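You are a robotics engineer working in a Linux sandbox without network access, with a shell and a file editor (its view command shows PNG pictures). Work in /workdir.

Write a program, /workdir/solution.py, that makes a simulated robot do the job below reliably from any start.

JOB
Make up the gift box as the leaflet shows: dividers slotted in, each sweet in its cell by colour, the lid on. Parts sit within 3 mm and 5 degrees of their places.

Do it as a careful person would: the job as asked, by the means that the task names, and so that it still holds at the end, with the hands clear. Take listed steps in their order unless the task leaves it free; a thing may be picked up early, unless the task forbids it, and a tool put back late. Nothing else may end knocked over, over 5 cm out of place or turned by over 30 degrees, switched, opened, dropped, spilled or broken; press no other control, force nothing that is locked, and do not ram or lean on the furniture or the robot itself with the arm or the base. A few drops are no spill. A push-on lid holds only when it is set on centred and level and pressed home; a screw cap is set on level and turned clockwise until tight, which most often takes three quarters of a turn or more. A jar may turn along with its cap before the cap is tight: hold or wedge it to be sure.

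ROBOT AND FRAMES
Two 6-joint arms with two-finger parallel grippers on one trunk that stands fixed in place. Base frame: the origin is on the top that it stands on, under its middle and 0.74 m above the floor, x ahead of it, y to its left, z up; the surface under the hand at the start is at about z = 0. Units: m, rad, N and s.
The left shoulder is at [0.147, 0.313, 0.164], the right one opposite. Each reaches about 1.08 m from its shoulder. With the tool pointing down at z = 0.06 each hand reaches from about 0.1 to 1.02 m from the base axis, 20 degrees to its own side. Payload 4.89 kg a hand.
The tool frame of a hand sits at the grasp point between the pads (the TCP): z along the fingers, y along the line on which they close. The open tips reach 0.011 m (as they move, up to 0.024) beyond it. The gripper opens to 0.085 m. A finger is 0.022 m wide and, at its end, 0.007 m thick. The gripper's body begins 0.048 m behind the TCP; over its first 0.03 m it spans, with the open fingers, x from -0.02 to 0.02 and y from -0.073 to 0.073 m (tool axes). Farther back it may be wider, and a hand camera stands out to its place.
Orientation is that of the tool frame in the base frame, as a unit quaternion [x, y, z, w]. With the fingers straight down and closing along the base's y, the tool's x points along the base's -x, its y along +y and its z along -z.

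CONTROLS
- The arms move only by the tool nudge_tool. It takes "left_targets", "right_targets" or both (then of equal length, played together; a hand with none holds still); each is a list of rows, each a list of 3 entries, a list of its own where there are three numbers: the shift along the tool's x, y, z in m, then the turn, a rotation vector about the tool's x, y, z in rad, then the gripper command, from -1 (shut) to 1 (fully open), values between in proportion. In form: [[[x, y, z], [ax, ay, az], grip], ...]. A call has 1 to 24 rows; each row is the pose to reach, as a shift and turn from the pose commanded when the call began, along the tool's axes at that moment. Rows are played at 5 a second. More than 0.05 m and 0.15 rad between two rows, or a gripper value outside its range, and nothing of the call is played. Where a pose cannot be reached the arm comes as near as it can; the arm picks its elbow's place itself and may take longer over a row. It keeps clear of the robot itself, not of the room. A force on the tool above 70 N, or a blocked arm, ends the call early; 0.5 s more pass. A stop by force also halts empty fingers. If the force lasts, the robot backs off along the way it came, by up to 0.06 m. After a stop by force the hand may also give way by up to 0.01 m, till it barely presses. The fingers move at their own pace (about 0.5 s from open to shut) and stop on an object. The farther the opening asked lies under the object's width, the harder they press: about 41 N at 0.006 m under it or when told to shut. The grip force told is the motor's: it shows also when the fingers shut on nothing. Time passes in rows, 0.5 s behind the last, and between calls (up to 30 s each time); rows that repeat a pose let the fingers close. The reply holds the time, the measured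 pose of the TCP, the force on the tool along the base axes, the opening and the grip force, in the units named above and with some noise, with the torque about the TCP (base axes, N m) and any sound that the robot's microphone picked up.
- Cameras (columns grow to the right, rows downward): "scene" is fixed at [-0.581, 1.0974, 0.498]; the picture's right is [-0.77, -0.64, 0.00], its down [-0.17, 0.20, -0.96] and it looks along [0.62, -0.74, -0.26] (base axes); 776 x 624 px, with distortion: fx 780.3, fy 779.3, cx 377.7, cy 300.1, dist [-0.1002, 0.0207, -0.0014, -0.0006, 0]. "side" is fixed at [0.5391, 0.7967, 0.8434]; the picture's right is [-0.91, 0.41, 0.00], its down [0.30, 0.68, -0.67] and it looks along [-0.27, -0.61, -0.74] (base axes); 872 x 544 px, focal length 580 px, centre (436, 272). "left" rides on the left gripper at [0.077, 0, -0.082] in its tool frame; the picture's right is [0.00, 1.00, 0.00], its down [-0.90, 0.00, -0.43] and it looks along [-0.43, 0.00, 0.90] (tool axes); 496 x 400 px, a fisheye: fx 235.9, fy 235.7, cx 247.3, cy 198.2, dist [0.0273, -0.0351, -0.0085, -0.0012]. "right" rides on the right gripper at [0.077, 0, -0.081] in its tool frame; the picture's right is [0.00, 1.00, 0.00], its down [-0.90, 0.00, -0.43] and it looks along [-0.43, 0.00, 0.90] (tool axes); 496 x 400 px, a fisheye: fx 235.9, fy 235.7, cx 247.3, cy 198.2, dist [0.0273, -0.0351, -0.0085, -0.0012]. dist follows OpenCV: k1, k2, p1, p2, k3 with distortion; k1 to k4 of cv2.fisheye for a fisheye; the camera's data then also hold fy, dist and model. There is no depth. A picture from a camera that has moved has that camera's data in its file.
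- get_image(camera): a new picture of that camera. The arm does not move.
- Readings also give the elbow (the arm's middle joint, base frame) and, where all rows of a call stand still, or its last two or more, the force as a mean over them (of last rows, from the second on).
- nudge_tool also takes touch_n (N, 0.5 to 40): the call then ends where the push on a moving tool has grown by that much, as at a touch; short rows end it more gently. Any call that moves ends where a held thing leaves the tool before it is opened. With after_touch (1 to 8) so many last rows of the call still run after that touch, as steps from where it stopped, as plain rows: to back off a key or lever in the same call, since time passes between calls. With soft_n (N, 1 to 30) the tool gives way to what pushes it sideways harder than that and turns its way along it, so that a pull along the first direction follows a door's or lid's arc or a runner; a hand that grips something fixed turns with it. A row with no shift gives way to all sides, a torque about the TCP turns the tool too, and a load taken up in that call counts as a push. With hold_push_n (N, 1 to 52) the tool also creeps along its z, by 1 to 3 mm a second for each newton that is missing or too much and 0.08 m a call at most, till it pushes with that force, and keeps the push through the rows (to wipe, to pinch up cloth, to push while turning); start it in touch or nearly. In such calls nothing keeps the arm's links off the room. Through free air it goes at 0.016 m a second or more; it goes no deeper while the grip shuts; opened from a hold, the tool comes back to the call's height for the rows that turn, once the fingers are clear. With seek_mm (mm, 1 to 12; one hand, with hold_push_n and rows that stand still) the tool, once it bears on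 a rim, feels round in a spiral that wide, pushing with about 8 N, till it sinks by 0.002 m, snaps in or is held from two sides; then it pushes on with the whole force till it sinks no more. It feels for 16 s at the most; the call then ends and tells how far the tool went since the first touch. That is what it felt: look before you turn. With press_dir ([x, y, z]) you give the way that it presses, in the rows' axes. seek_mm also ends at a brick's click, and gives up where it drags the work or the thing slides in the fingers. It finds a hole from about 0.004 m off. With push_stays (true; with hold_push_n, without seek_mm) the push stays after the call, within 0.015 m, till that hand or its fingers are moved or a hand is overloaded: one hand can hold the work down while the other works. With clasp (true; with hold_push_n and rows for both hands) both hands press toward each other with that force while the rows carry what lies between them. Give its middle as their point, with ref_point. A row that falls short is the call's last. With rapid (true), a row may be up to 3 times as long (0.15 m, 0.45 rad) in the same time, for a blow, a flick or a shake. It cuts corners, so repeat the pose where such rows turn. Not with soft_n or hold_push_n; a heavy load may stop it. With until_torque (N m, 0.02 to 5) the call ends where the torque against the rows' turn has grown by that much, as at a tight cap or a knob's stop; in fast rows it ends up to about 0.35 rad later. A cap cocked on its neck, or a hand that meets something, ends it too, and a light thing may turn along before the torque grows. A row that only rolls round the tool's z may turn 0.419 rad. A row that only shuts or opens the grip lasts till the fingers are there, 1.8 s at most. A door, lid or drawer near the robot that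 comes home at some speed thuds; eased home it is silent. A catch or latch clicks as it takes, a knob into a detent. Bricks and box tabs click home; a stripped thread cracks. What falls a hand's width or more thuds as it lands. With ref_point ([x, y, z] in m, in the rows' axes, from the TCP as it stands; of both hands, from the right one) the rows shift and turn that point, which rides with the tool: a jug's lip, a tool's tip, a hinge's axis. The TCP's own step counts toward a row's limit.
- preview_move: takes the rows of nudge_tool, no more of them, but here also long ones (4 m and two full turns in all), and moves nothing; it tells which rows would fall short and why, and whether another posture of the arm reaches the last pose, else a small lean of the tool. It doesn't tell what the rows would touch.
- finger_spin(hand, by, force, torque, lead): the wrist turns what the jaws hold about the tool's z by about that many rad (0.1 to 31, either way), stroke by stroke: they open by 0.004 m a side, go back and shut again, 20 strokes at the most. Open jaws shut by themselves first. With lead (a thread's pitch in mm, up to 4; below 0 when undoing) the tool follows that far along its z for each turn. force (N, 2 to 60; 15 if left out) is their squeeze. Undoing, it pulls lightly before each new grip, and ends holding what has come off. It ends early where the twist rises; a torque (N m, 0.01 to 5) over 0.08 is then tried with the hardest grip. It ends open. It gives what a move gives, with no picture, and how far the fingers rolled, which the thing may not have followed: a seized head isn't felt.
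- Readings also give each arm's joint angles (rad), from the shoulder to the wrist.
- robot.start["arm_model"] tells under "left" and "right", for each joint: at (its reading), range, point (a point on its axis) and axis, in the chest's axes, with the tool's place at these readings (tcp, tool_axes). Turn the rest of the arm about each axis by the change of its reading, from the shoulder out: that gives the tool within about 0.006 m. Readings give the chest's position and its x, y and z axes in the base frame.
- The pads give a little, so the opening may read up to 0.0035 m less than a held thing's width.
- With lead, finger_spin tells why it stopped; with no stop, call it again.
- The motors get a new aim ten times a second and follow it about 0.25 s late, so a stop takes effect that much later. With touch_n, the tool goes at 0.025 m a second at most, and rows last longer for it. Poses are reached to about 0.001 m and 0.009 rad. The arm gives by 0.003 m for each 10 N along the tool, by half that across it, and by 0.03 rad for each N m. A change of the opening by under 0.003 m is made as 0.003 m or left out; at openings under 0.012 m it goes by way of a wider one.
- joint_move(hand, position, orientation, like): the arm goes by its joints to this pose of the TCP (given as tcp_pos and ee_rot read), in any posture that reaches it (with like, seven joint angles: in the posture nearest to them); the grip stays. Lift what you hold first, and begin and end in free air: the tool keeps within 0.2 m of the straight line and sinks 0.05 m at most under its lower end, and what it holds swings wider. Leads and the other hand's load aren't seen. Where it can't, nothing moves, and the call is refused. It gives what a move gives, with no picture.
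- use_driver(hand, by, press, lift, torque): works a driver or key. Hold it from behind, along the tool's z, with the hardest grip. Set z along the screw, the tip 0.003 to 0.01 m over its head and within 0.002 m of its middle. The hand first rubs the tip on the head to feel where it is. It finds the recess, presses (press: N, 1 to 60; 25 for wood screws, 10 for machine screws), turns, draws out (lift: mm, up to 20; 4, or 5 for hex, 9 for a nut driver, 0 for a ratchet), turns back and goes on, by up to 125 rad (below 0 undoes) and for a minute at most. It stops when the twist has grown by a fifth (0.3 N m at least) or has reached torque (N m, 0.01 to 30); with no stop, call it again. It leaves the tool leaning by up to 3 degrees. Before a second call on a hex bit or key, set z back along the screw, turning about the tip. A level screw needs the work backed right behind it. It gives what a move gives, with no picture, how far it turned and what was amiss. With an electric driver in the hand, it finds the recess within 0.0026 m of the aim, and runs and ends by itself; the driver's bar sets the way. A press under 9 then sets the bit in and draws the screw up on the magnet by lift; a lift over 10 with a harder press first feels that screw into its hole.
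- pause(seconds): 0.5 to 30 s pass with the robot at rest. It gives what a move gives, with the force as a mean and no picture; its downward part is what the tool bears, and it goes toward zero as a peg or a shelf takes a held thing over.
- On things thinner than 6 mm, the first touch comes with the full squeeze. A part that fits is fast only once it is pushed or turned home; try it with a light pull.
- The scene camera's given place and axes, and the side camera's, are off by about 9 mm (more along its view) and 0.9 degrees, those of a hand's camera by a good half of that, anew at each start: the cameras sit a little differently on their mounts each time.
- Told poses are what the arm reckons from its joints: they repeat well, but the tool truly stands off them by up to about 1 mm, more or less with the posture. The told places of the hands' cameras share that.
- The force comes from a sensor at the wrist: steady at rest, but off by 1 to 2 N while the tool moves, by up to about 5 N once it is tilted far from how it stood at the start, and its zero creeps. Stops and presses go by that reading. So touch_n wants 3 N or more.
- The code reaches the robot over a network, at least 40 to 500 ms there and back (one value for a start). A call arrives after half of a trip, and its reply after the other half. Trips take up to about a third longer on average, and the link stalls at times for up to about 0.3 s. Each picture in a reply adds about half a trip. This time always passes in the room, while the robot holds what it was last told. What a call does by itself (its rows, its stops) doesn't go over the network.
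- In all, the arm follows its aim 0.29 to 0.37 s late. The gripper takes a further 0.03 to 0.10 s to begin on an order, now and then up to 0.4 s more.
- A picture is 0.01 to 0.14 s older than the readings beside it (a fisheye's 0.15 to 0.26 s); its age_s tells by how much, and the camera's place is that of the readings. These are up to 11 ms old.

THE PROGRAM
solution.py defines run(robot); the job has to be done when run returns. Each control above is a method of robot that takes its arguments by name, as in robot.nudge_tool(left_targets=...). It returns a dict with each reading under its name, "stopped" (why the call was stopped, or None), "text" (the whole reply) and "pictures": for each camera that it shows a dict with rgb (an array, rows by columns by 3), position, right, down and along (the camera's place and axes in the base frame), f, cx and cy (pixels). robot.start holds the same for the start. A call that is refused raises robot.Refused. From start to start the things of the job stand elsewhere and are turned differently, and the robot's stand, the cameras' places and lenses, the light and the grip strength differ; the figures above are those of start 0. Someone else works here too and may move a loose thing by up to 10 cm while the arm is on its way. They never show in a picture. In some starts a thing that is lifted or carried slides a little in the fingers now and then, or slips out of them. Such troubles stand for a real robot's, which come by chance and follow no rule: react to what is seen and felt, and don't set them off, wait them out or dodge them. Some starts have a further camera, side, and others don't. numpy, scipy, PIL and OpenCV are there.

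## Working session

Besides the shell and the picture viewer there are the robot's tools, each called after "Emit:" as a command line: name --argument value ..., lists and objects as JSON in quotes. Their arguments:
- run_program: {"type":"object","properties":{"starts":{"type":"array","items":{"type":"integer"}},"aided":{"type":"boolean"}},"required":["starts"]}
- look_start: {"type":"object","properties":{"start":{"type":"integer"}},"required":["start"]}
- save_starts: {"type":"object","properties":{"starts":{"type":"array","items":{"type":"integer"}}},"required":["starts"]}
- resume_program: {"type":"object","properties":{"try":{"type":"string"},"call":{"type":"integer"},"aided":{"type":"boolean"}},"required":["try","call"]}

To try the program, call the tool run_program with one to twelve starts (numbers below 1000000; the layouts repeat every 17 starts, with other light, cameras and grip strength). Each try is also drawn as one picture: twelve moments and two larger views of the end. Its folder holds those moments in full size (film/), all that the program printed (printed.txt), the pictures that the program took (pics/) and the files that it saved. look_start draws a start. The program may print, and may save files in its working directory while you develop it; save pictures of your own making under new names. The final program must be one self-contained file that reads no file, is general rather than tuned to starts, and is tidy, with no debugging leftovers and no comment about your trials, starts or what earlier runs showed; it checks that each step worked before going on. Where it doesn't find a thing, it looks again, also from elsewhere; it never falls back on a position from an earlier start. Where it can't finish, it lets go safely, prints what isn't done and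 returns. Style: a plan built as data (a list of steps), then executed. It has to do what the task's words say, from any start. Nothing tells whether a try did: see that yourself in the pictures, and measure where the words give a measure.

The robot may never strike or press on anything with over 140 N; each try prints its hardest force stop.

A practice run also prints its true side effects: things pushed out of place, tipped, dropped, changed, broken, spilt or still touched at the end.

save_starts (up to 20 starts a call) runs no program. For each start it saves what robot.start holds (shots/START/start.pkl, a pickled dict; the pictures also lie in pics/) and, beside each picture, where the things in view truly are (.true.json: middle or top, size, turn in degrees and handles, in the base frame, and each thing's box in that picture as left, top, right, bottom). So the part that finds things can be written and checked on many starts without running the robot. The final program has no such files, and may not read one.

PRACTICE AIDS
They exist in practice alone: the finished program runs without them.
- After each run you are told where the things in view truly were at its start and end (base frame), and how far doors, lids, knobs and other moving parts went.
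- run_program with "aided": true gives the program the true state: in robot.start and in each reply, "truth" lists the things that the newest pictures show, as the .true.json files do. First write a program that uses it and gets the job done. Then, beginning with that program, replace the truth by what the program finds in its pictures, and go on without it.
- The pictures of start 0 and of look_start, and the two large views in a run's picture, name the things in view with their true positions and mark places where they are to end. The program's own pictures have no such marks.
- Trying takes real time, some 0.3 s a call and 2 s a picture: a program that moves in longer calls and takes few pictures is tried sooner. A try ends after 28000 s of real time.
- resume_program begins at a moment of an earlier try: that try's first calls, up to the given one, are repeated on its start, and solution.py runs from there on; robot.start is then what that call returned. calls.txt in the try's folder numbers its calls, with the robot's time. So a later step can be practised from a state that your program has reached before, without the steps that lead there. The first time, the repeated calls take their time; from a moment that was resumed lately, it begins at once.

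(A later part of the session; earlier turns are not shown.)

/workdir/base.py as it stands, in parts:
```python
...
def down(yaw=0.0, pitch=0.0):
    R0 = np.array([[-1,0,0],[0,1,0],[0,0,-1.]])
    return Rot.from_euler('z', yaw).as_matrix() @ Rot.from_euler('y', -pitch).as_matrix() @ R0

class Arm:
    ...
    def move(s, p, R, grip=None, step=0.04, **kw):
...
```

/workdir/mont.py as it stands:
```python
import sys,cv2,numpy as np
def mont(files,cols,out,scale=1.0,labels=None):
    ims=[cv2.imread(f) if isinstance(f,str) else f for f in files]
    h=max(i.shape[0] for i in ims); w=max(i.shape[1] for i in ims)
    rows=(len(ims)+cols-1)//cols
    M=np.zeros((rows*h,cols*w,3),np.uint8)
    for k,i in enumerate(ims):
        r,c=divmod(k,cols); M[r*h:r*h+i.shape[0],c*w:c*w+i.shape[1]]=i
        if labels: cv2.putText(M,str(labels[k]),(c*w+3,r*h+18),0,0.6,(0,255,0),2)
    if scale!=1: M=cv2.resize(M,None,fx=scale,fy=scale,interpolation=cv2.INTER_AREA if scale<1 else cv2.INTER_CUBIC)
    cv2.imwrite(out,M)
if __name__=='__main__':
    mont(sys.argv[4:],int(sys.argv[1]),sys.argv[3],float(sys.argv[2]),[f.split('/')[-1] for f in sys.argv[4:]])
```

View /workdir/v/a.png

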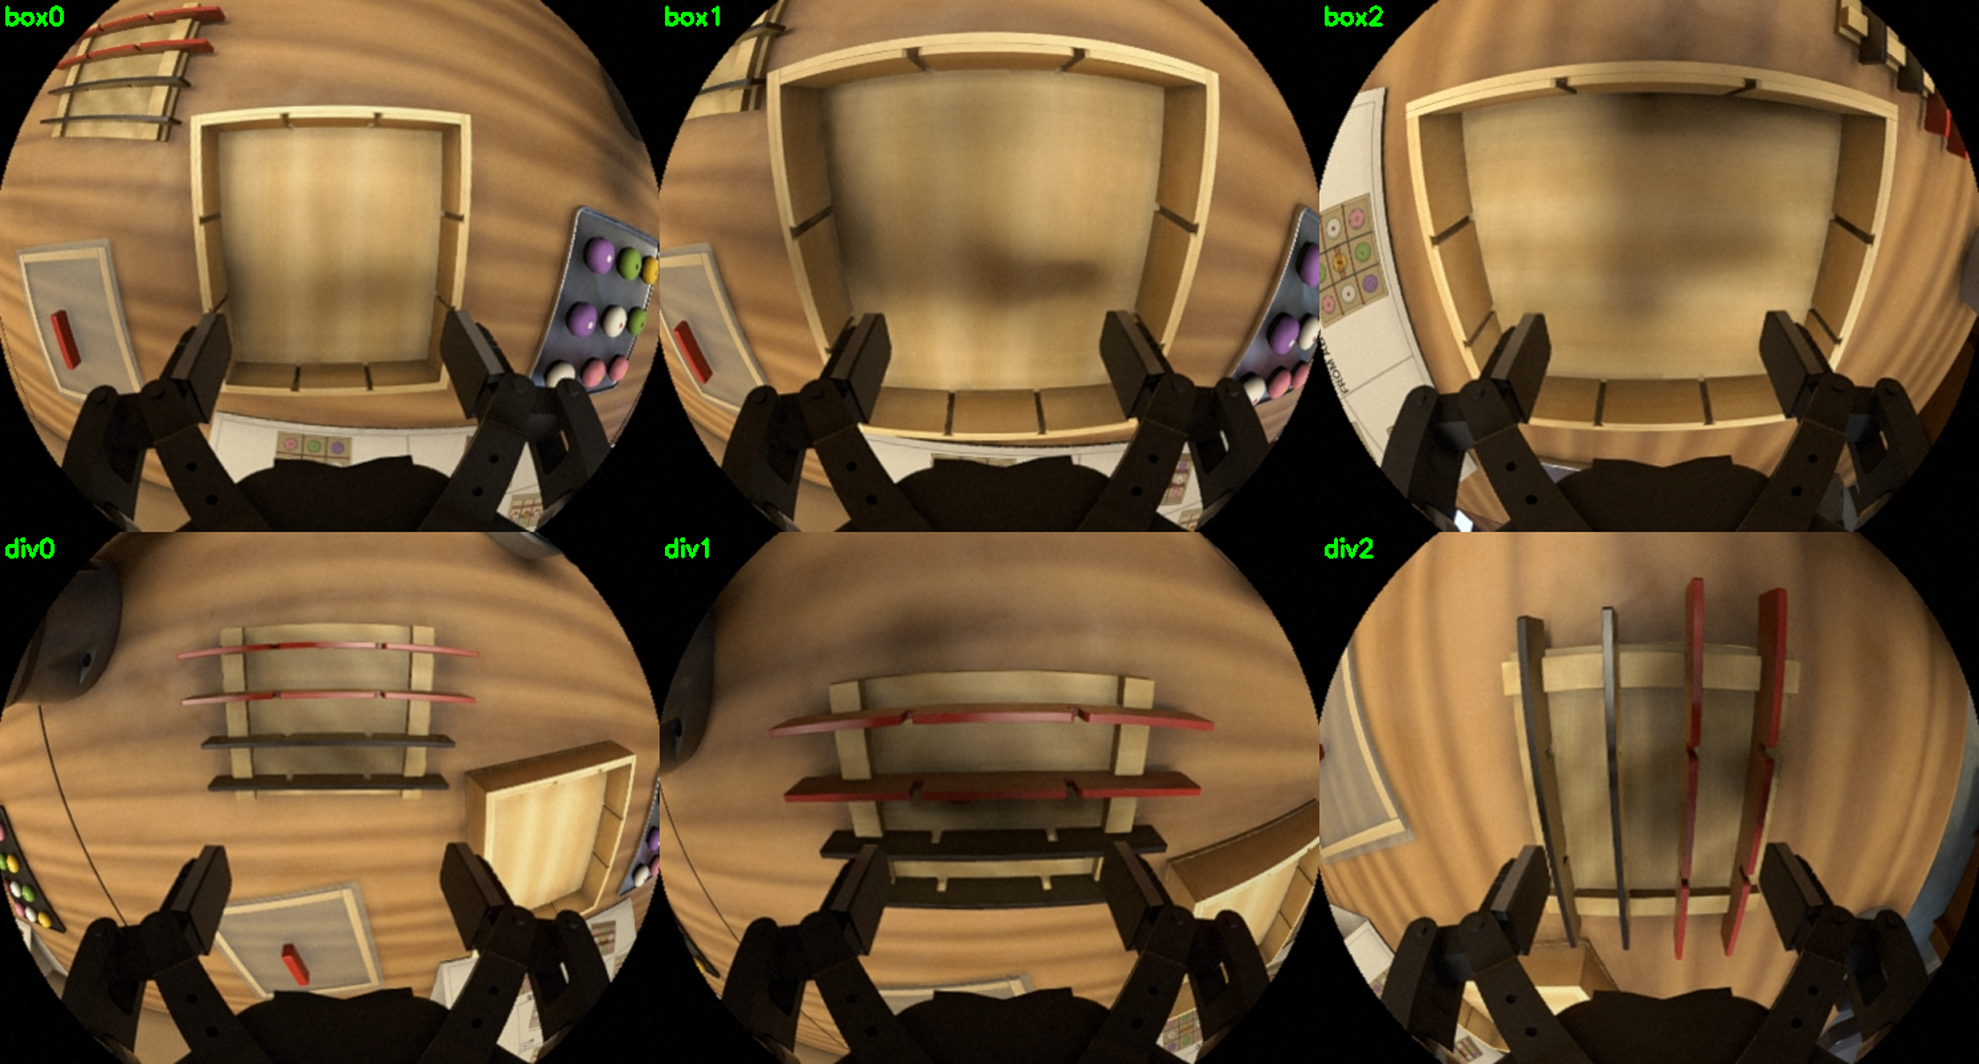

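View /workdir/v/b.png

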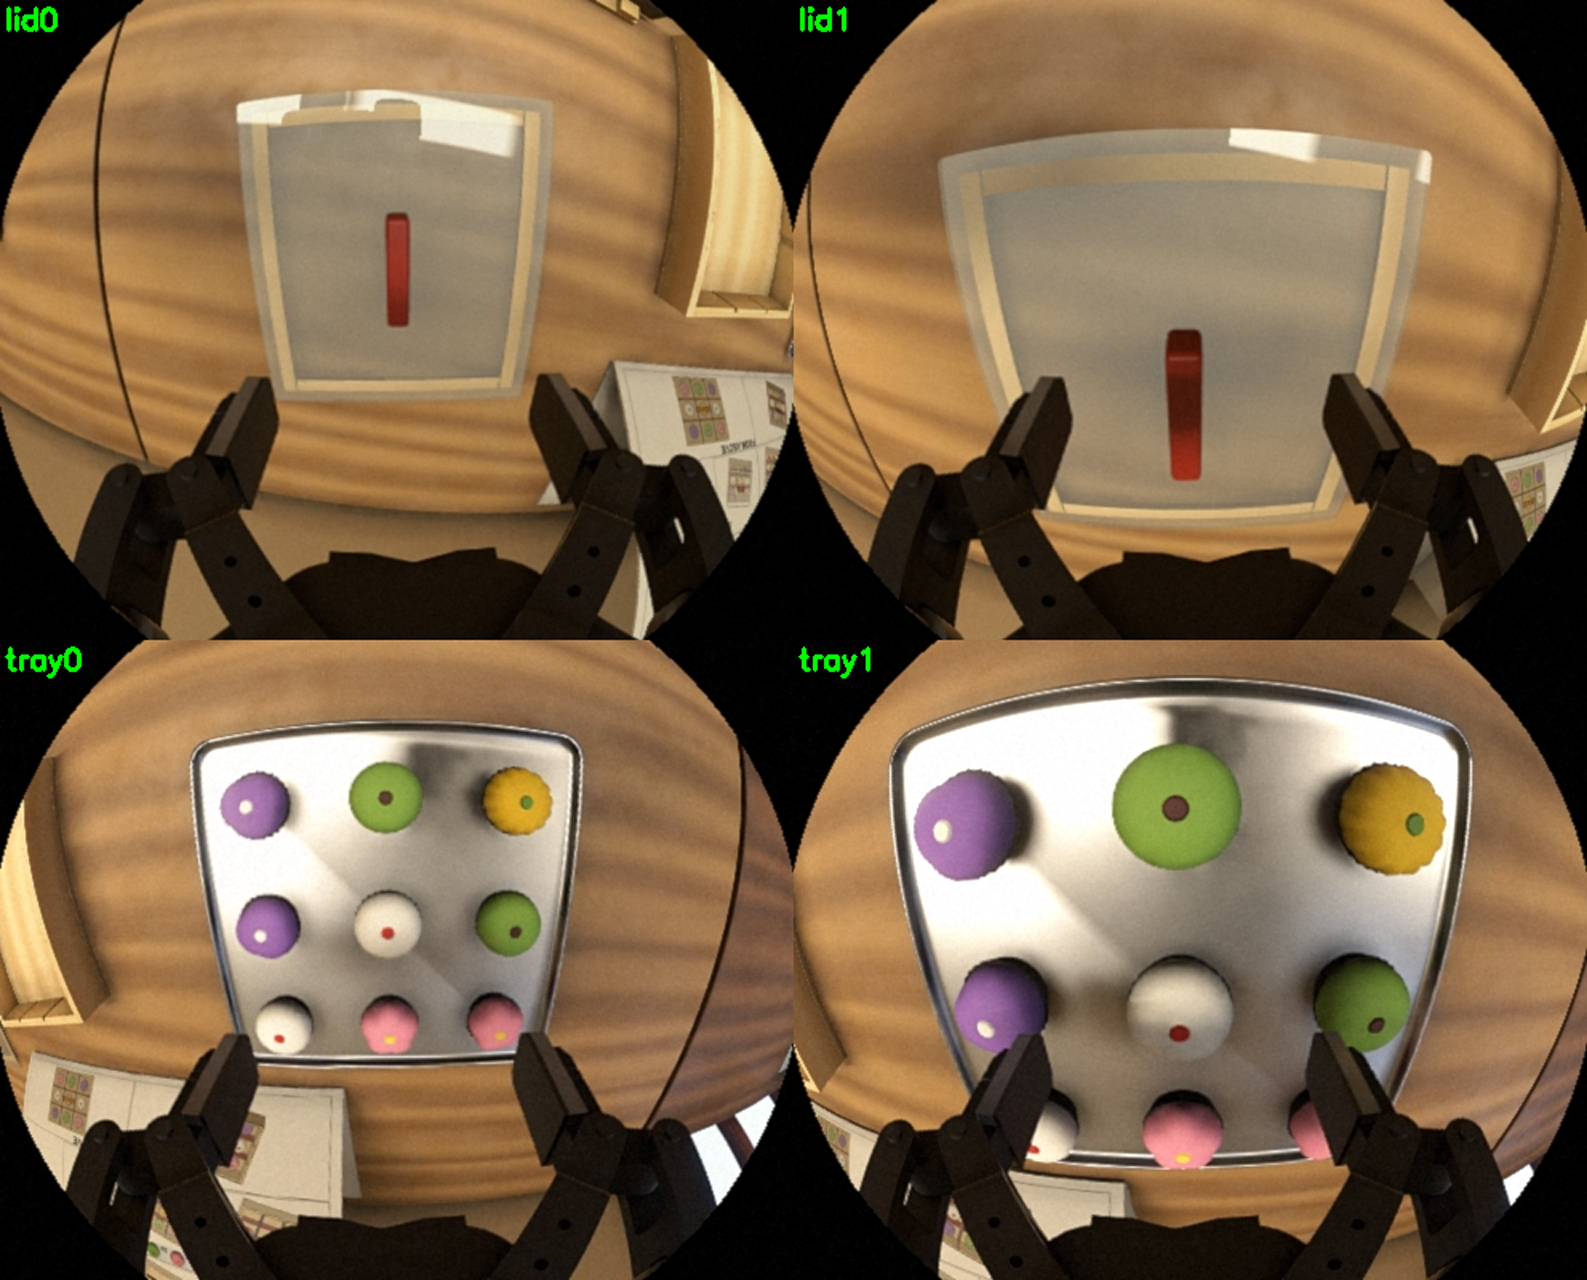

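```bash
cd /workdir; cat > geo.py <<'E'
import numpy as np, cv2, pickle
from scipy.spatial.transform import Rotation as Rot
def load(f):
    p=pickle.load(open(f,'rb'))
    return list(p['pictures'].values())[0]
def proj(pic,P):
    Rm=np.array([pic['right'],pic['down'],pic['along']]); q=(P-pic['position'])@Rm.T
    r=np.hypot(q[...,0],q[...,1]); th=np.arctan2(r,q[...,2]); k=pic['dist']; t2=th*th
    d=th*(1+t2*(k[0]+t2*(k[1]+t2*(k[2]+t2*k[3]))))/np.maximum(r,1e-9)
    return np.stack([pic['f']*q[...,0]*d+pic['cx'],pic['fy']*q[...,1]*d+pic['cy']],-1)
def rect(pic,c,yaw,z,hx,hy,res):
    xs=np.arange(-hx,hx,res); ys=np.arange(hy,-hy,-res); X,Y=np.meshgrid(xs,ys)
    cs,sn=np.cos(yaw),np.sin(yaw)
    P=np.stack([c[0]+cs*X-sn*Y,c[1]+sn*X+cs*Y,np.full_like(X,z)],-1)
    uv=proj(pic,P).astype(np.float32)
    return cv2.remap(pic['rgb'][...,::-1],uv[...,0],uv[...,1],cv2.INTER_CUBIC)
E
python3 -c "
from geo import *; from mont import *
ims=[rect(load(f'runs/002_start0/{n}.pkl'),[0.345,0.048],np.radians(8),0.046,0.125,0.11,0.00025) for n in ['box1','box2']]
mont(ims,2,'v/a.png')
"
```

```text
(no output)
```

View /workdir/v/a.png

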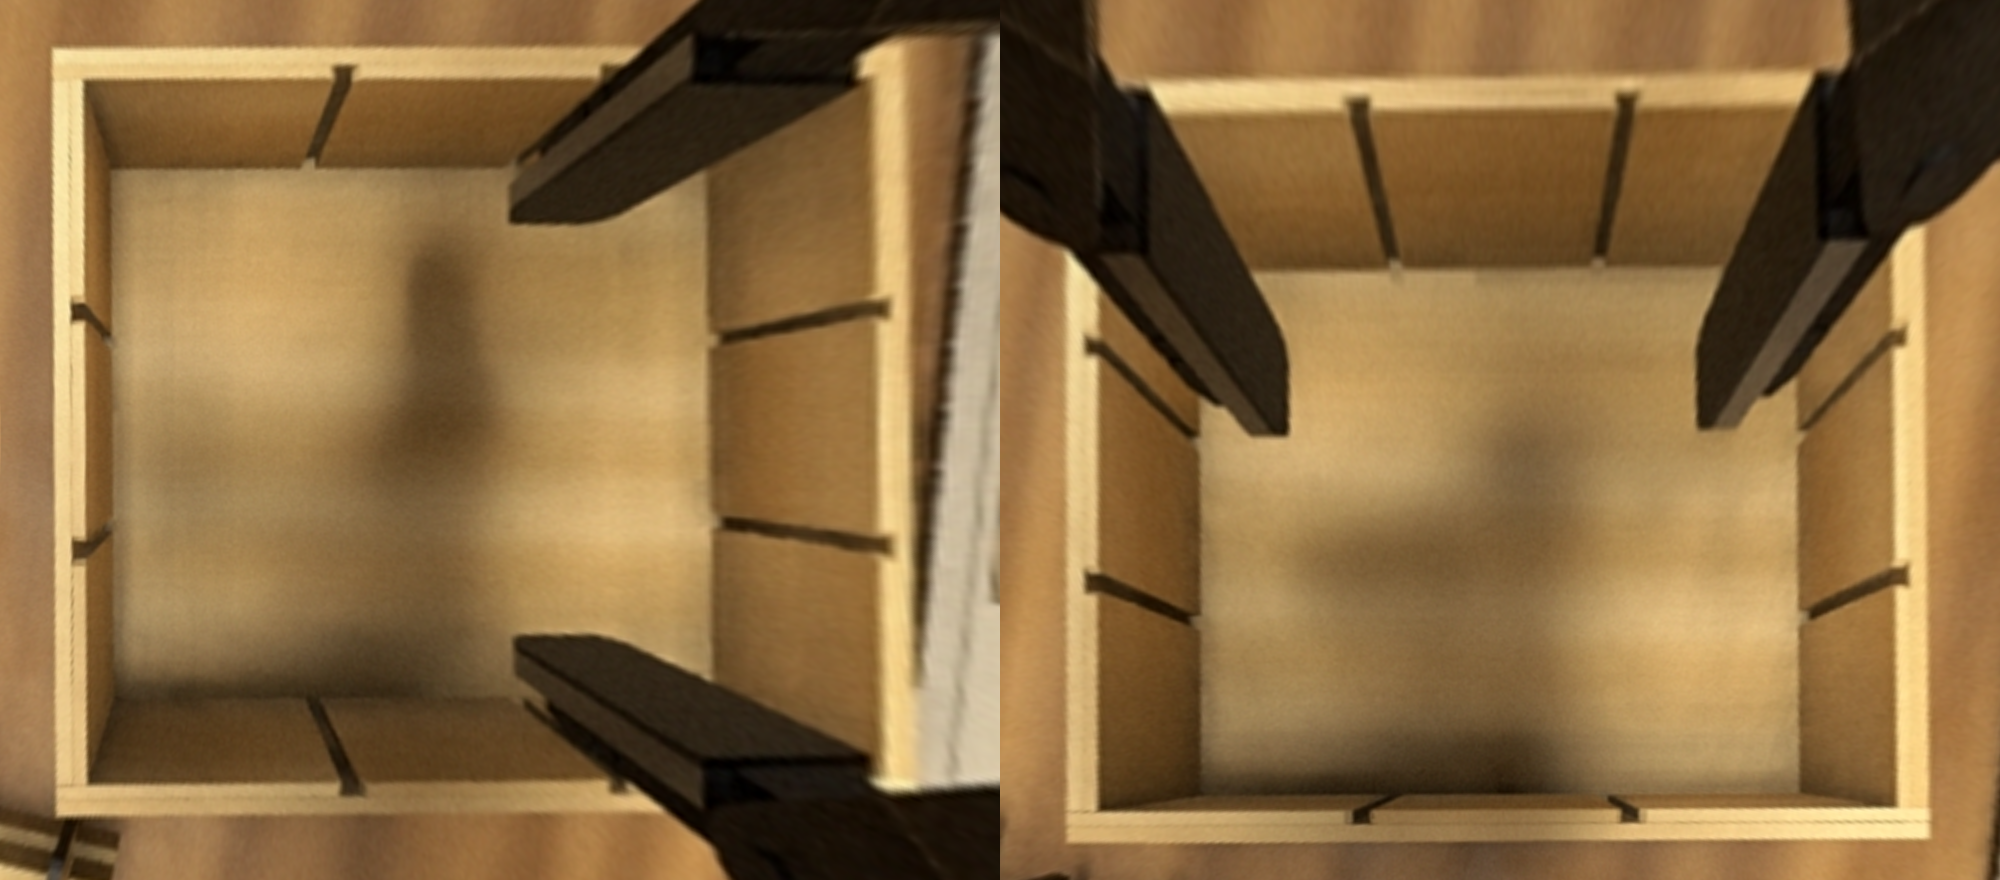

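```bash
cd /workdir; python3 -c "
import pickle,numpy as np
for s in range(17):
    st=pickle.load(open(f'shots/{s}/start.pkl','rb'))
    m=st['arm_model']
    print(s,m['left']['point'][0],m['right']['point'][0],st['left_joint angles'],st['right_joint angles'])
    p=st['pictures']['right']; print('    ',p['f'],p['cx'],p['cy'],p['dist'],p['rgb'].shape,np.round(p['position']-st['right_tcp_pos'],4),p['along'],p['age_s'])
"; python3 -c "
from mont import *
mont([f'shots/{s}/pics/000_scene.png' for s in (3,4,12,2)],2,'v/s.png',1,[3,4,12,2])
"
```

```text
0 [0.06, 0.42, 0.0] [0.06, -0.42, 0.0] [-0.684, -0.501, 0.0, 1.998, 1.497, 1.573, -0.688] [0.606, 0.248, 0.0, 1.389, 1.639, 1.571, 0.606]
     235.9 247.3 198.2 [ 0.0273 -0.0351 -0.0085 -0.0012] (400, 496, 3) [-0.0762  0.0004  0.0803] [ 0.4312 -0.     -0.9023] 0.179
1 [0.06, 0.42, 0.0] [0.06, -0.42, 0.0] [-1.29, -0.188, 0.0, 1.911, 1.723, 1.571, -1.292] [0.599, 0.243, 0.0, 1.424, 1.667, 1.571, 0.597]
     235.9 247.3 198.2 [ 0.0273 -0.0351 -0.0085 -0.0012] (400, 496, 3) [-0.0759 -0.0001  0.0801] [ 4.310e-01  8.000e-04 -9.023e-01] 0.236
2 [0.06, 0.42, 0.0] [0.06, -0.42, 0.0] [-1.269, -0.134, 0.0, 1.902, 1.768, 1.569, -1.269] [0.738, 0.162, 0.0, 1.396, 1.559, 1.571, 0.738]
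     235.9 247.3 198.2 [ 0.0273 -0.0351 -0.0085 -0.0012] (400, 496, 3) [-0.077  -0.0008  0.0802] [ 4.311e-01  9.000e-04 -9.023e-01] 0.175
3 [0.06, 0.42, 0.0] [0.06, -0.42, 0.0] [-0.183, -0.012, 0.0, 1.714, 1.702, 1.569, -0.185] [0.26, 0.094, 0.0, 1.463, 1.559, 1.571, 0.26]
     235.9 247.3 198.2 [ 0.0273 -0.0351 -0.0085 -0.0012] (400, 496, 3) [-0.0776 -0.0003  0.0808] [ 4.310e-01 -6.000e-04 -9.023e-01] 0.23
4 [0.06, 0.42, 0.0] [0.06, -0.42, 0.0] [-0.119, 0.009, 0.0, 1.717, 1.726, 1.571, -0.119] [0.101, 0.201, 0.0, 1.51, 1.71, 1.571, 0.101]
     235.9 247.3 198.2 [ 0.0273 -0.0351 -0.0085 -0.0012] (400, 496, 3) [-0.0761  0.0003  0.0806] [ 4.304e-01  7.000e-04 -9.026e-01] 0.227
5 [0.06, 0.42, 0.0] [0.06, -0.42, 0.0] [-0.564, -0.469, 0.0, 2.131, 1.662, 1.571, -0.564] [0.565, 0.201, 0.0, 1.365, 1.566, 1.571, 0.565]
     235.9 247.3 198.2 [ 0.0273 -0.0351 -0.0085 -0.0012] (400, 496, 3) [-0.0772  0.0011  0.08  ] [ 4.299e-01 -9.000e-04 -9.028e-01] 0.24
6 [0.06, 0.42, 0.0] [0.06, -0.42, 0.0] [-0.606, 0.028, 0.0, 1.761, 1.791, 1.571, -0.604] [0.689, 0.361, 0.0, 1.374, 1.733, 1.571, 0.689]
     235.9 247.3 198.2 [ 0.0273 -0.0351 -0.0085 -0.0012] (400, 496, 3) [-0.0776  0.      0.0805] [ 4.293e-01 -4.000e-04 -9.032e-01] 0.184
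7 [0.06, 0.42, 0.0] [0.06, -0.42, 0.0] [-1.265, -0.187, 0.0, 1.791, 1.606, 1.571, -1.265] [0.562, 0.201, 0.0, 1.489, 1.691, 1.571, 0.56]
     235.9 247.3 198.2 [ 0.0273 -0.0351 -0.0085 -0.0012] (400, 496, 3) [-0.0764  0.0004  0.0805] [ 4.307e-01  6.000e-04 -9.026e-01] 0.19
8 [0.06, 0.42, 0.0] [0.06, -0.42, 0.0] [-0.243, -0.154, 0.0, 1.88, 1.724, 1.571, -0.243] [0.4, 0.251, 0.0, 1.41, 1.662, 1.571, 0.4]
     235.9 247.3 198.2 [ 0.0273 -0.0351 -0.0085 -0.0012] (400, 496, 3) [-0.0774 -0.0008  0.0804] [ 0.4306  0.0012 -0.9026] 0.253
9 [0.06, 0.42, 0.0] [0.06, -0.42, 0.0] [-0.017, -0.019, 0.0, 1.677, 1.66, 1.571, -0.017] [0.309, 0.155, 0.0, 1.555, 1.712, 1.571, 0.309]
     235.9 247.3 198.2 [ 0.0273 -0.0351 -0.0085 -0.0012] (400, 496, 3) [-0.0766 -0.0003  0.0804] [ 0.4303  0.0014 -0.9026] 0.19
10 [0.06, 0.42, 0.0] [0.06, -0.42, 0.0] [-0.545, -0.044, 0.0, 1.819, 1.775, 1.571, -0.545] [0.583, 0.23, 0.0, 1.491, 1.724, 1.571, 0.585]
     235.9 247.3 198.2 [ 0.0273 -0.0351 -0.0085 -0.0012] (400, 496, 3) [-0.0764 -0.0003  0.0805] [ 0.4317  0.0021 -0.902 ] 0.205
11 [0.06, 0.42, 0.0] [0.06, -0.42, 0.0] [-0.197, -0.103, 0.0, 1.684, 1.58, 1.571, -0.199] [0.4, 0.248, 0.0, 1.314, 1.564, 1.571, 0.398]
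     235.9 247.3 198.2 [ 0.0273 -0.0351 -0.0085 -0.0012] (400, 496, 3) [-0.0772 -0.001   0.0801] [ 0.4318  0.0015 -0.9019] 0.195
12 [0.06, 0.42, 0.0] [0.06, -0.42, 0.0] [-0.012, -0.014, 0.0, 1.634, 1.621, 1.569, -0.014] [0.14, -0.03, 0.0, 1.6, 1.571, 1.571, 0.14]
     235.9 247.3 198.2 [ 0.0273 -0.0351 -0.0085 -0.0012] (400, 496, 3) [-0.0763  0.0002  0.0806] [ 4.302e-01 -9.000e-04 -9.027e-01] 0.232
13 [0.06, 0.42, 0.0] [0.06, -0.42, 0.0] [-0.51, -0.04, 0.0, 1.833, 1.792, 1.571, -0.51] [0.693, 0.106, 0.0, 1.501, 1.607, 1.571, 0.691]
     235.9 247.3 198.2 [ 0.0273 -0.0351 -0.0085 -0.0012] (400, 496, 3) [-0.0761 -0.0005  0.0803] [ 0.4319  0.001  -0.9019] 0.196
14 [0.06, 0.42, 0.0] [0.06, -0.42, 0.0] [0.026, 0.049, 0.0, 1.775, 1.826, 1.571, 0.028] [0.192, 0.03, 0.0, 1.669, 1.698, 1.569, 0.192]
     235.9 247.3 198.2 [ 0.0273 -0.0351 -0.0085 -0.0012] (400, 496, 3) [-0.0773  0.0002  0.0805] [ 0.4306 -0.     -0.9026] 0.236
15 [0.06, 0.42, 0.0] [0.06, -0.42, 0.0] [-0.496, -0.108, 0.0, 1.73, 1.621, 1.571, -0.496] [0.578, 0.216, 0.0, 1.401, 1.62, 1.571, 0.578]
     235.9 247.3 198.2 [ 0.0273 -0.0351 -0.0085 -0.0012] (400, 496, 3) [-0.076   0.0002  0.0804] [ 4.316e-01 -5.000e-04 -9.020e-01] 0.202
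16 [0.06, 0.42, 0.0] [0.06, -0.42, 0.0] [-0.7, -0.119, 0.0, 1.78, 1.66, 1.571, -0.702] [0.614, 0.26, 0.0, 1.398, 1.658, 1.573, 0.613]
     235.9 247.3 198.2 [ 0.0273 -0.0351 -0.0085 -0.0012] (400, 496, 3) [-0.0762  0.0004  0.0808] [ 0.4299 -0.0013 -0.9028] 0.171
```

View /workdir/v/s.png

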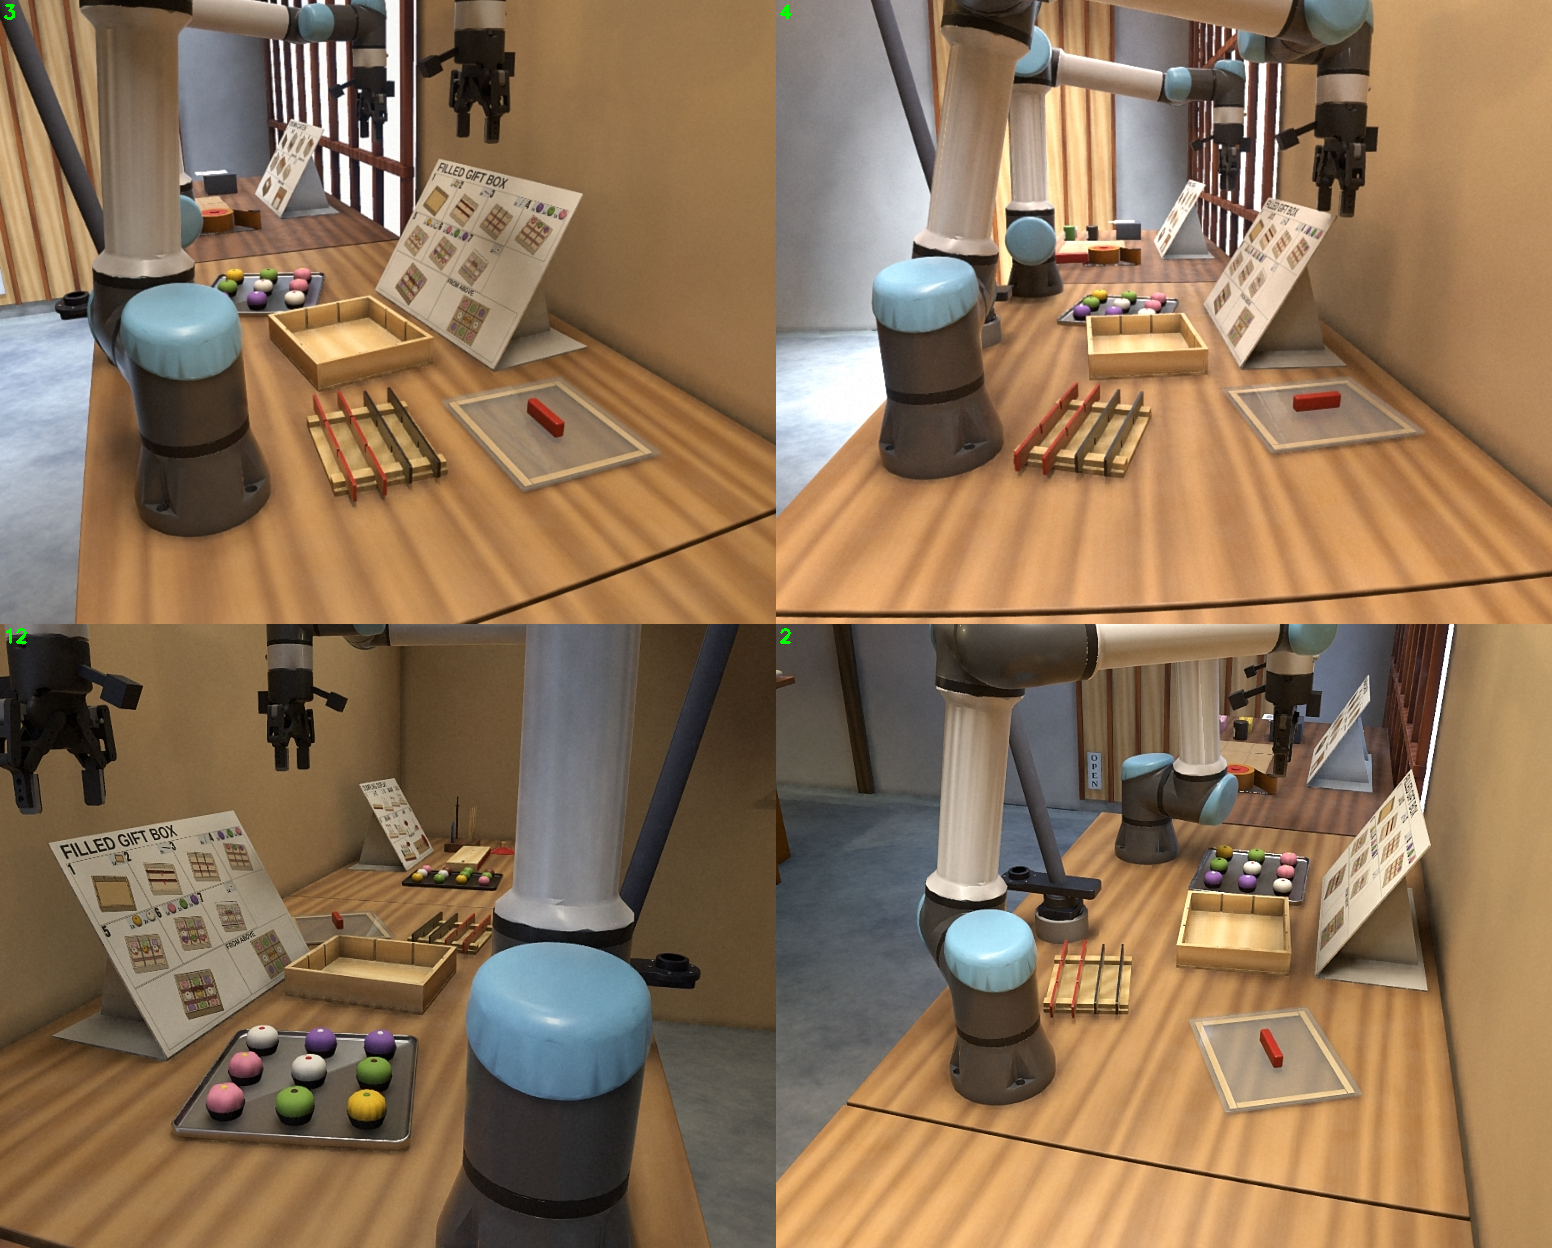

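```bash
cd /workdir; cat base.py > solution.py; cat >> solution.py <<'E'

def prev(A, poses):
    rows=[[list(A.R.T@(np.array(p)-A.p)), list(Rot.from_matrix(A.R.T@R).as_rotvec()), g] for p,R,g in poses]
    try:
        r=A.robot.preview_move(**{A.hand+'_targets':rows})
        return r
    except A.robot.Refused as e:
        return {'text':'REFUSED '+str(e)}
def run(robot):
    T = {}
    for t in robot.start['truth']: T.setdefault(t['name'], []).append(t)
    R = Arm(robot,'right'); L = Arm(robot,'left')
    first=True
    for t in T['long divider']+T['short divider']:
        c=np.array(t['centre']); yw=np.radians(t['yaw'])
        for y in (yw, yw+np.pi):
            r=prev(R,[([0.4,-0.35,0.15],down(y*0.5),0),([c[0],c[1],0.15],down(y),-0.4),([c[0],c[1],0.03],down(y),-0.4)])
            if first: print(r); first=False
            print('R',c,round(np.degrees(y)),r['text'])
    R.move([0.45,-0.75,0.3],down())
    print(R.r['text'])
    for t in T['long divider']+T['short divider']:
        c=np.array(t['centre']); yw=np.radians(t['yaw'])
        for y in (yw, yw+np.pi):
            r=prev(L,[([0.4,0.1,0.25],down(y*0.5),0),([0.4,-0.35,0.15],down(y),0),([c[0],c[1],0.15],down(y),-0.4),([c[0],c[1],0.03],down(y),-0.4)])
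            print('L',c,round(np.degrees(y)),r['text'])
E
```

```text
(no output)
```

Emit:
run_program --starts '[4]' --aided true

```text
start 4: the program ran to its end; ended at 6 s after 17 calls; force stops 0; side effects: none; picture: runs/003_start4/film.png
truly, at the start (base frame, m): wooden gift box middle [0.327, -0.093, 0.023], turned -86.0 degrees; long divider middle [0.193, -0.391, 0.02], turned -105.0 degrees; short divider middle [0.259, -0.409, 0.02], turned -105.0 degrees; long divider middle [0.226, -0.4, 0.02], turned -105.0 degrees; short divider middle [0.292, -0.418, 0.02], turned -105.0 degrees; pink mochi sweet middle [0.364, 0.168, 0.02], turned -104.0 degrees; green mochi sweet middle [0.311, 0.258, 0.02], turned -67.0 degrees; purple mochi sweet middle [0.203, 0.133, 0.02], turned -30.0 degrees; white mochi sweet middle [0.293, 0.187, 0.02], turned 7.0 degrees; yellow mochi sweet middle [0.239, 0.277, 0.02], turned 44.0 degrees; white mochi sweet middle [0.346, 0.097, 0.02], turned 81.0 degrees; purple mochi sweet middle [0.274, 0.115, 0.02], turned 118.0 degrees; green mochi sweet middle [0.221, 0.205, 0.02], turned 155.0 degrees; pink mochi sweet middle [0.383, 0.24, 0.02], turned -168.0 degrees; clear lid middle [0.564, -0.355, 0.016], turned -173.0 degrees; gift box leaflet middle [0.589, 0.03, 0.133], turned -90.0 degrees
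truly, at the end (base frame, m): wooden gift box middle [0.327, -0.093, 0.023], turned -86.0 degrees; long divider middle [0.193, -0.391, 0.02], turned -105.0 degrees; short divider middle [0.259, -0.409, 0.02], turned -105.0 degrees; long divider middle [0.226, -0.4, 0.02], turned -105.0 degrees; short divider middle [0.292, -0.418, 0.02], turned -105.0 degrees; pink mochi sweet middle [0.364, 0.168, 0.02], turned -104.0 degrees; green mochi sweet middle [0.311, 0.258, 0.02], turned -67.0 degrees; purple mochi sweet middle [0.203, 0.133, 0.02], turned -30.0 degrees; white mochi sweet middle [0.293, 0.187, 0.02], turned 7.0 degrees; yellow mochi sweet middle [0.239, 0.277, 0.02], turned 44.0 degrees; white mochi sweet middle [0.346, 0.097, 0.02], turned 81.0 degrees; purple mochi sweet middle [0.274, 0.115, 0.02], turned 118.0 degrees; green mochi sweet middle [0.221, 0.205, 0.02], turned 155.0 degrees; pink mochi sweet middle [0.383, 0.24, 0.02], turned -168.0 degrees; clear lid middle [0.564, -0.355, 0.016], turned -173.0 degrees; gift box leaflet middle [0.589, 0.03, 0.133], turned -90.0 degrees
with the tool turned by [-0.07, -0.244, 0.0] rad about the base axes)
time_s: 4.7
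left_tcp_pos: [0.5634, 0.3452, 0.2865]
left_ee_rot: [0.0, 1.0, 0.0, 0.0]
left_wrist_force: [-0.3, 0.2, -0.4]
left_torque: [-0.03, -0.06, 0.0]
left_width: 0.0852
left_grip_force: 0.1
left_joint angles: [-0.119, 0.009, 0.0, 1.717, 1.726, 1.571, -0.119]
left_elbow: [0.0651, 0.413, 0.5891]
right_tcp_pos: [0.4497, -0.7502, 0.3002]
right_ee_rot: [0.0, 1.0, 0.001, 0.0]
right_wrist_force: [-0.1, -0.3, -1.2]
right_torque: [0.04, -0.02, 0.02]
right_width: 0.0852
right_grip_force: 0.1
right_joint angles: [-0.969, 0.009, 0.0, 1.682, 1.689, 1.569, -0.969]
right_elbow: [0.068, -0.4189, 0.5889]
right joints allow a turn about the tool's z of: [4.014, -2.094]
chest position: [-0.0, -0.0001, 0.164]
chest axes: [[1.0, -0.0001, 0.0], [0.0001, 1.0, 0.0], [0.0, 0.0, 1.0]]
L [ 0.193 -0.391  0.02 ] -105 left hand would fall short: row 3, 4 (row 3: the arm would meet the other arm; short by 0.14 m and 0.0 rad; no clear posture reaches the last pose from here)
L [ 0.193 -0.391  0.02 ] 75 left hand would fall short: row 3, 4 (row 3: the arm would meet the other arm; short by 0.14 m and 0.0 rad; no clear posture reaches the last pose from here)
L [ 0.226 -0.4    0.02 ] -105 left hand would fall short: row 3, 4 (row 3: the arm would meet the other arm; short by 0.107 m and 0.0 rad; no clear posture reaches the last pose from here)
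L [ 0.226 -0.4    0.02 ] 75 left hand would fall short: row 3, 4 (row 3: the arm would meet the other arm; short by 0.107 m and 0.0 rad; no clear posture reaches the last pose from here)
L [ 0.259 -0.409  0.02 ] -105 left hand would fall short: row 3, 4 (row 3: the arm would meet the other arm; short by 0.073 m and 0.0 rad; no clear posture reaches the last pose from here)
L [ 0.259 -0.409  0.02 ] 75 left hand would fall short: row 3, 4 (row 3: the arm would meet the other arm; short by 0.073 m and 0.0 rad; no clear posture reaches the last pose from here)
L [ 0.292 -0.418  0.02 ] -105 left hand would fall short: row 3, 4 (row 3: the arm would meet the other arm; short by 0.033 m and 0.0 rad; no clear posture reaches the last pose from here; it does with the tool turned by [-0.14, 0.227, 0.0] rad about the base axes)
L [ 0.292 -0.418  0.02 ] 75 left hand would fall short: row 3, 4 (row 3: the arm would meet the other arm; short by 0.033 m and 0.0 rad; no clear posture reaches the last pose from here; it does with the tool turned by [-0.14, 0.227, 0.0] rad about the base axes)
```

```bash
cd /workdir; cat runs/*_start4/printed.txt | cut -c1-900
```

```text
{'stopped': None, 'text': "right hand would fall short: row 2, 3 (row 2: the arm would meet the robot's body; short by 0.065 m and 0.279 rad; no clear posture reaches the last pose from here; it does with the tool turned by [-0.262, 0.454, 0.0] rad about the base axes)", 'right hand would fall short': "row 2, 3 (row 2: the arm would meet the robot's body; short by 0.065 m and 0.279 rad; no clear posture reaches the last pose from here; it does with the tool turned by [-0.262, 0.454, 0.0] rad about the base axes)", 'truth': [{'name': 'wooden gift box', 'centre': [0.327, -0.093, 0.023], 'size': [0.222, 0.198, 0.046], 'yaw':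 -86.0, 'tilt': 0, 'foot_top_z': [0.0, 0.046]}, {'name': 'long divider', 'centre': [0.193, -0.391, 0.02], 'size': [0.212, 0.004, 0.024], 'yaw': -105.0, 'tilt': 0, 'foot_top_z': [0.008, 0.032]}, {'name': 'short divider', 'centre': [0.259, -0.409, 0.02], 'size': [0.188, 0.
R [ 0.193 -0.391  0.02 ] -105 right hand would fall short: row 2, 3 (row 2: the arm would meet the robot's body; short by 0.065 m and 0.279 rad; no clear posture reaches the last pose from here; it does with the tool turned by [-0.262, 0.454, 0.0] rad about the base axes)
R [ 0.193 -0.391  0.02 ] 75 right hand would fall short: row 2, 3 (row 2: the arm would meet the robot's body; short by 0.073 m and 0.227 rad; no clear posture reaches the last pose from here; it does with the tool turned by [-0.262, 0.454, 0.0] rad about the base axes)
R [ 0.226 -0.4    0.02 ] -105 right hand would fall short: row 2, 3 (row 2: the arm would meet the robot's body; short by 0.036 m and 0.192 rad; no clear posture reaches the last pose from here; it does with the tool turned by [-0.244, 0.07, 0.0] rad about the base axes)
R [ 0.226 -0.4    0.02 ] 75 right hand would fall short: row 2, 3 (row 2: the arm would meet the robot's body; short by 0.042 m and 0.157 rad; no clear posture reaches the last pose from here; it does with the tool turned by [-0.244, 0.07, 0.0] rad about the base axes)
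R [ 0.259 -0.409  0.02 ] -105 right hand would fall short: row 2, 3 (row 2: the arm would meet the robot's body; short by 0.007 m and 0.035 rad; no clear posture reaches the last pose from here; it does with the tool turned by [0.07, 0.244, 0.0] rad about the base axes)
R [ 0.259 -0.409  0.02 ] 75 right hand would fall short: row 2, 3 (row 2: the arm would meet the robot's body; short by 0.009 m and 0.035 rad; no clear posture reaches the last pose from here; it does with the tool turned by [-0.227, -0.14, 0.0] rad about the base axes)
R [ 0.292 -0.418  0.02 ] -105 right hand would fall short: row 3 (row 3: the arm would meet the robot's body; short by 0.018 m and 0.0 rad; no clear posture reaches the last pose from here; it does with the tool turned by [0.07, 0.244, 0.0] rad about the base axes)
R [ 0.292 -0.418  0.02 ] 75 right hand would fall short: row 3 (row 3: the arm would meet the robot's body; short by 0.018 m and 0.0 rad; no clear posture reaches the last pose from here; it does with the tool turned by [-0.07, -0.244, 0.0] rad about the base axes)
time_s: 4.7
left_tcp_pos: [0.5634, 0.3452, 0.2865]
left_ee_rot: [0.0, 1.0, 0.0, 0.0]
left_wrist_force: [-0.3, 0.2, -0.4]
left_torque: [-0.03, -0.06, 0.0]
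left_width: 0.0852
left_grip_force: 0.1
left_joint angles: [-0.119, 0.009, 0.0, 1.717, 1.726, 1.571, -0.119]
left_elbow: [0.0651, 0.413, 0.5891]
right_tcp_pos: [0.4497, -0.7502, 0.3002]
right_ee_rot: [0.0, 1.0, 0.001, 0.0]
right_wrist_force: [-0.1, -0.3, -1.2]
right_torque: [0.04, -0.02, 0.02]
right_width: 0.0852
right_grip_force: 0.1
right_joint angles: [-0.969, 0.009, 0.0, 1.682, 1.689, 1.569, -0.969]
right_elbow: [0.068, -0.4189, 0.5889]
right joints allow a turn about the tool's z of: [4.014, -2.094]
chest position: [-0.0, -0.0001, 0.164]
chest axes: [[1.0, -0.0001, 0.0], [0.0001, 1.0, 0.0], [0.0, 0.0, 1.0]]
L [ 0.193 -0.391  0.02 ] -105 left hand would fall short: row 3, 4 (row 3: the arm would meet the other arm; short by 0.14 m and 0.0 rad; no clear posture reaches the last pose from here)
L [ 0.193 -0.391  0.02 ] 75 left hand would fall short: row 3, 4 (row 3: the arm would meet the other arm; short by 0.14 m and 0.0 rad; no clear posture reaches the last pose from here)
L [ 0.226 -0.4    0.02 ] -105 left hand would fall short: row 3, 4 (row 3: the arm would meet the other arm; short by 0.107 m and 0.0 rad; no clear posture reaches the last pose from here)
L [ 0.226 -0.4    0.02 ] 75 left hand would fall short: row 3, 4 (row 3: the arm would meet the other arm; short by 0.107 m and 0.0 rad; no clear posture reaches the last pose from here)
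L [ 0.259 -0.409  0.02 ] -105 left hand would fall short: row 3, 4 (row 3: the arm would meet the other arm; short by 0.073 m and 0.0 rad; no clear posture reaches the last pose from here)
L [ 0.259 -0.409  0.02 ] 75 left hand would fall short: row 3, 4 (row 3: the arm would meet the other arm; short by 0.073 m and 0.0 rad; no clear posture reaches the last pose from here)
L [ 0.292 -0.418  0.02 ] -105 left hand would fall short: row 3, 4 (row 3: the arm would meet the other arm; short by 0.033 m and 0.0 rad; no clear posture reaches the last pose from here; it does with the tool turned by [-0.14, 0.227, 0.0] rad about the base axes)
L [ 0.292 -0.418  0.02 ] 75 left hand would fall short: row 3, 4 (row 3: the arm would meet the other arm; short by 0.033 m and 0.0 rad; no clear posture reaches the last pose from here; it does with the tool turned by [-0.14, 0.227, 0.0] rad about the base axes)
```

```bash
cd /workdir; cat base.py > solution.py; cat >> solution.py <<'E'
import re
def prev(A, poses):
    rows=[[list(A.R.T@(np.array(p)-A.p)), list(Rot.from_matrix(A.R.T@R).as_rotvec()), g] for p,R,g in poses]
    try:
        r=A.robot.preview_move(**{A.hand+'_targets':rows})
        return r['text']
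    except A.robot.Refused as e:
        return 'REFUSED '+str(e)
def short(t):
    if 'fall short' not in t: return '   ok    '
    m=re.search(r'short by ([\d.]+) m and ([\d.]+)',t)
    w='B' if 'body' in t else 'O' if 'other arm' in t else 'S' if 'itself' in t else 'J' if 'joint' in t else '?'
    a='-' if 'no clear posture' in t else '+'
    return f"{w}{re.search(r'row (.)',t).group(1)}{a}{float(m.group(1))*1000:3.0f}/{float(m.group(2))*57.3:2.0f}"
def run(robot):
    T = {}
    for t in robot.start['truth']: T.setdefault(t['name'], []).append(t)
    R = Arm(robot,'right'); L = Arm(robot,'left')
    R.move([0.4,-0.35,0.2],down())
    seen=set()
    for t in T['long divider'][:2]:
        c=np.array(t['centre']); yw=np.radians(t['yaw'])
        for y in (yw, yw+np.pi):
            u=np.array([np.cos(y),np.sin(y),0])
            print('R',c,round(np.degrees(y)),'cols s=-.07,-.035,0,.035,.07')
            for tilt in (-60,-45,-30,-15,15,30,45,60):
                out=[]
                for s in (-0.07,-0.035,0,0.035,0.07):
                    p=c+s*u; p[2]=0.028; Rm=down(y,np.radians(tilt))
                    tx=prev(R,[([0.4,p[1],0.1],Rm,-0.4),(p+[0,0,0.04],Rm,-0.4),(p,Rm,-0.4)])
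                    out.append(short(tx)); seen.add(re.sub(r'[-\d.]+','#',tx))
                print(f'{tilt:4d}',' | '.join(out))
    for s in seen: print(s)
    t=T['long divider'][0]; c=np.array(t['centre']); yw=np.radians(t['yaw'])
    for q in (0,-0.8,-1.6,-2.4):
        R.move([0.06+0.4*np.cos(q),-0.42+0.4*np.sin(q),0.55],down(q)); print(R.r['right_joint angles'], R.r['stopped'])
        for y in (yw, yw+np.pi):
            print('L',q,round(np.degrees(y)),prev(L,[([0.4,0.1,0.25],down(y*0.5),0),([0.4,-0.35,0.1],down(y),0),([c[0],c[1],0.07],down(y),-0.4),([c[0],c[1],0.03],down(y),-0.4)]))
E
```

```text
(no output)
```

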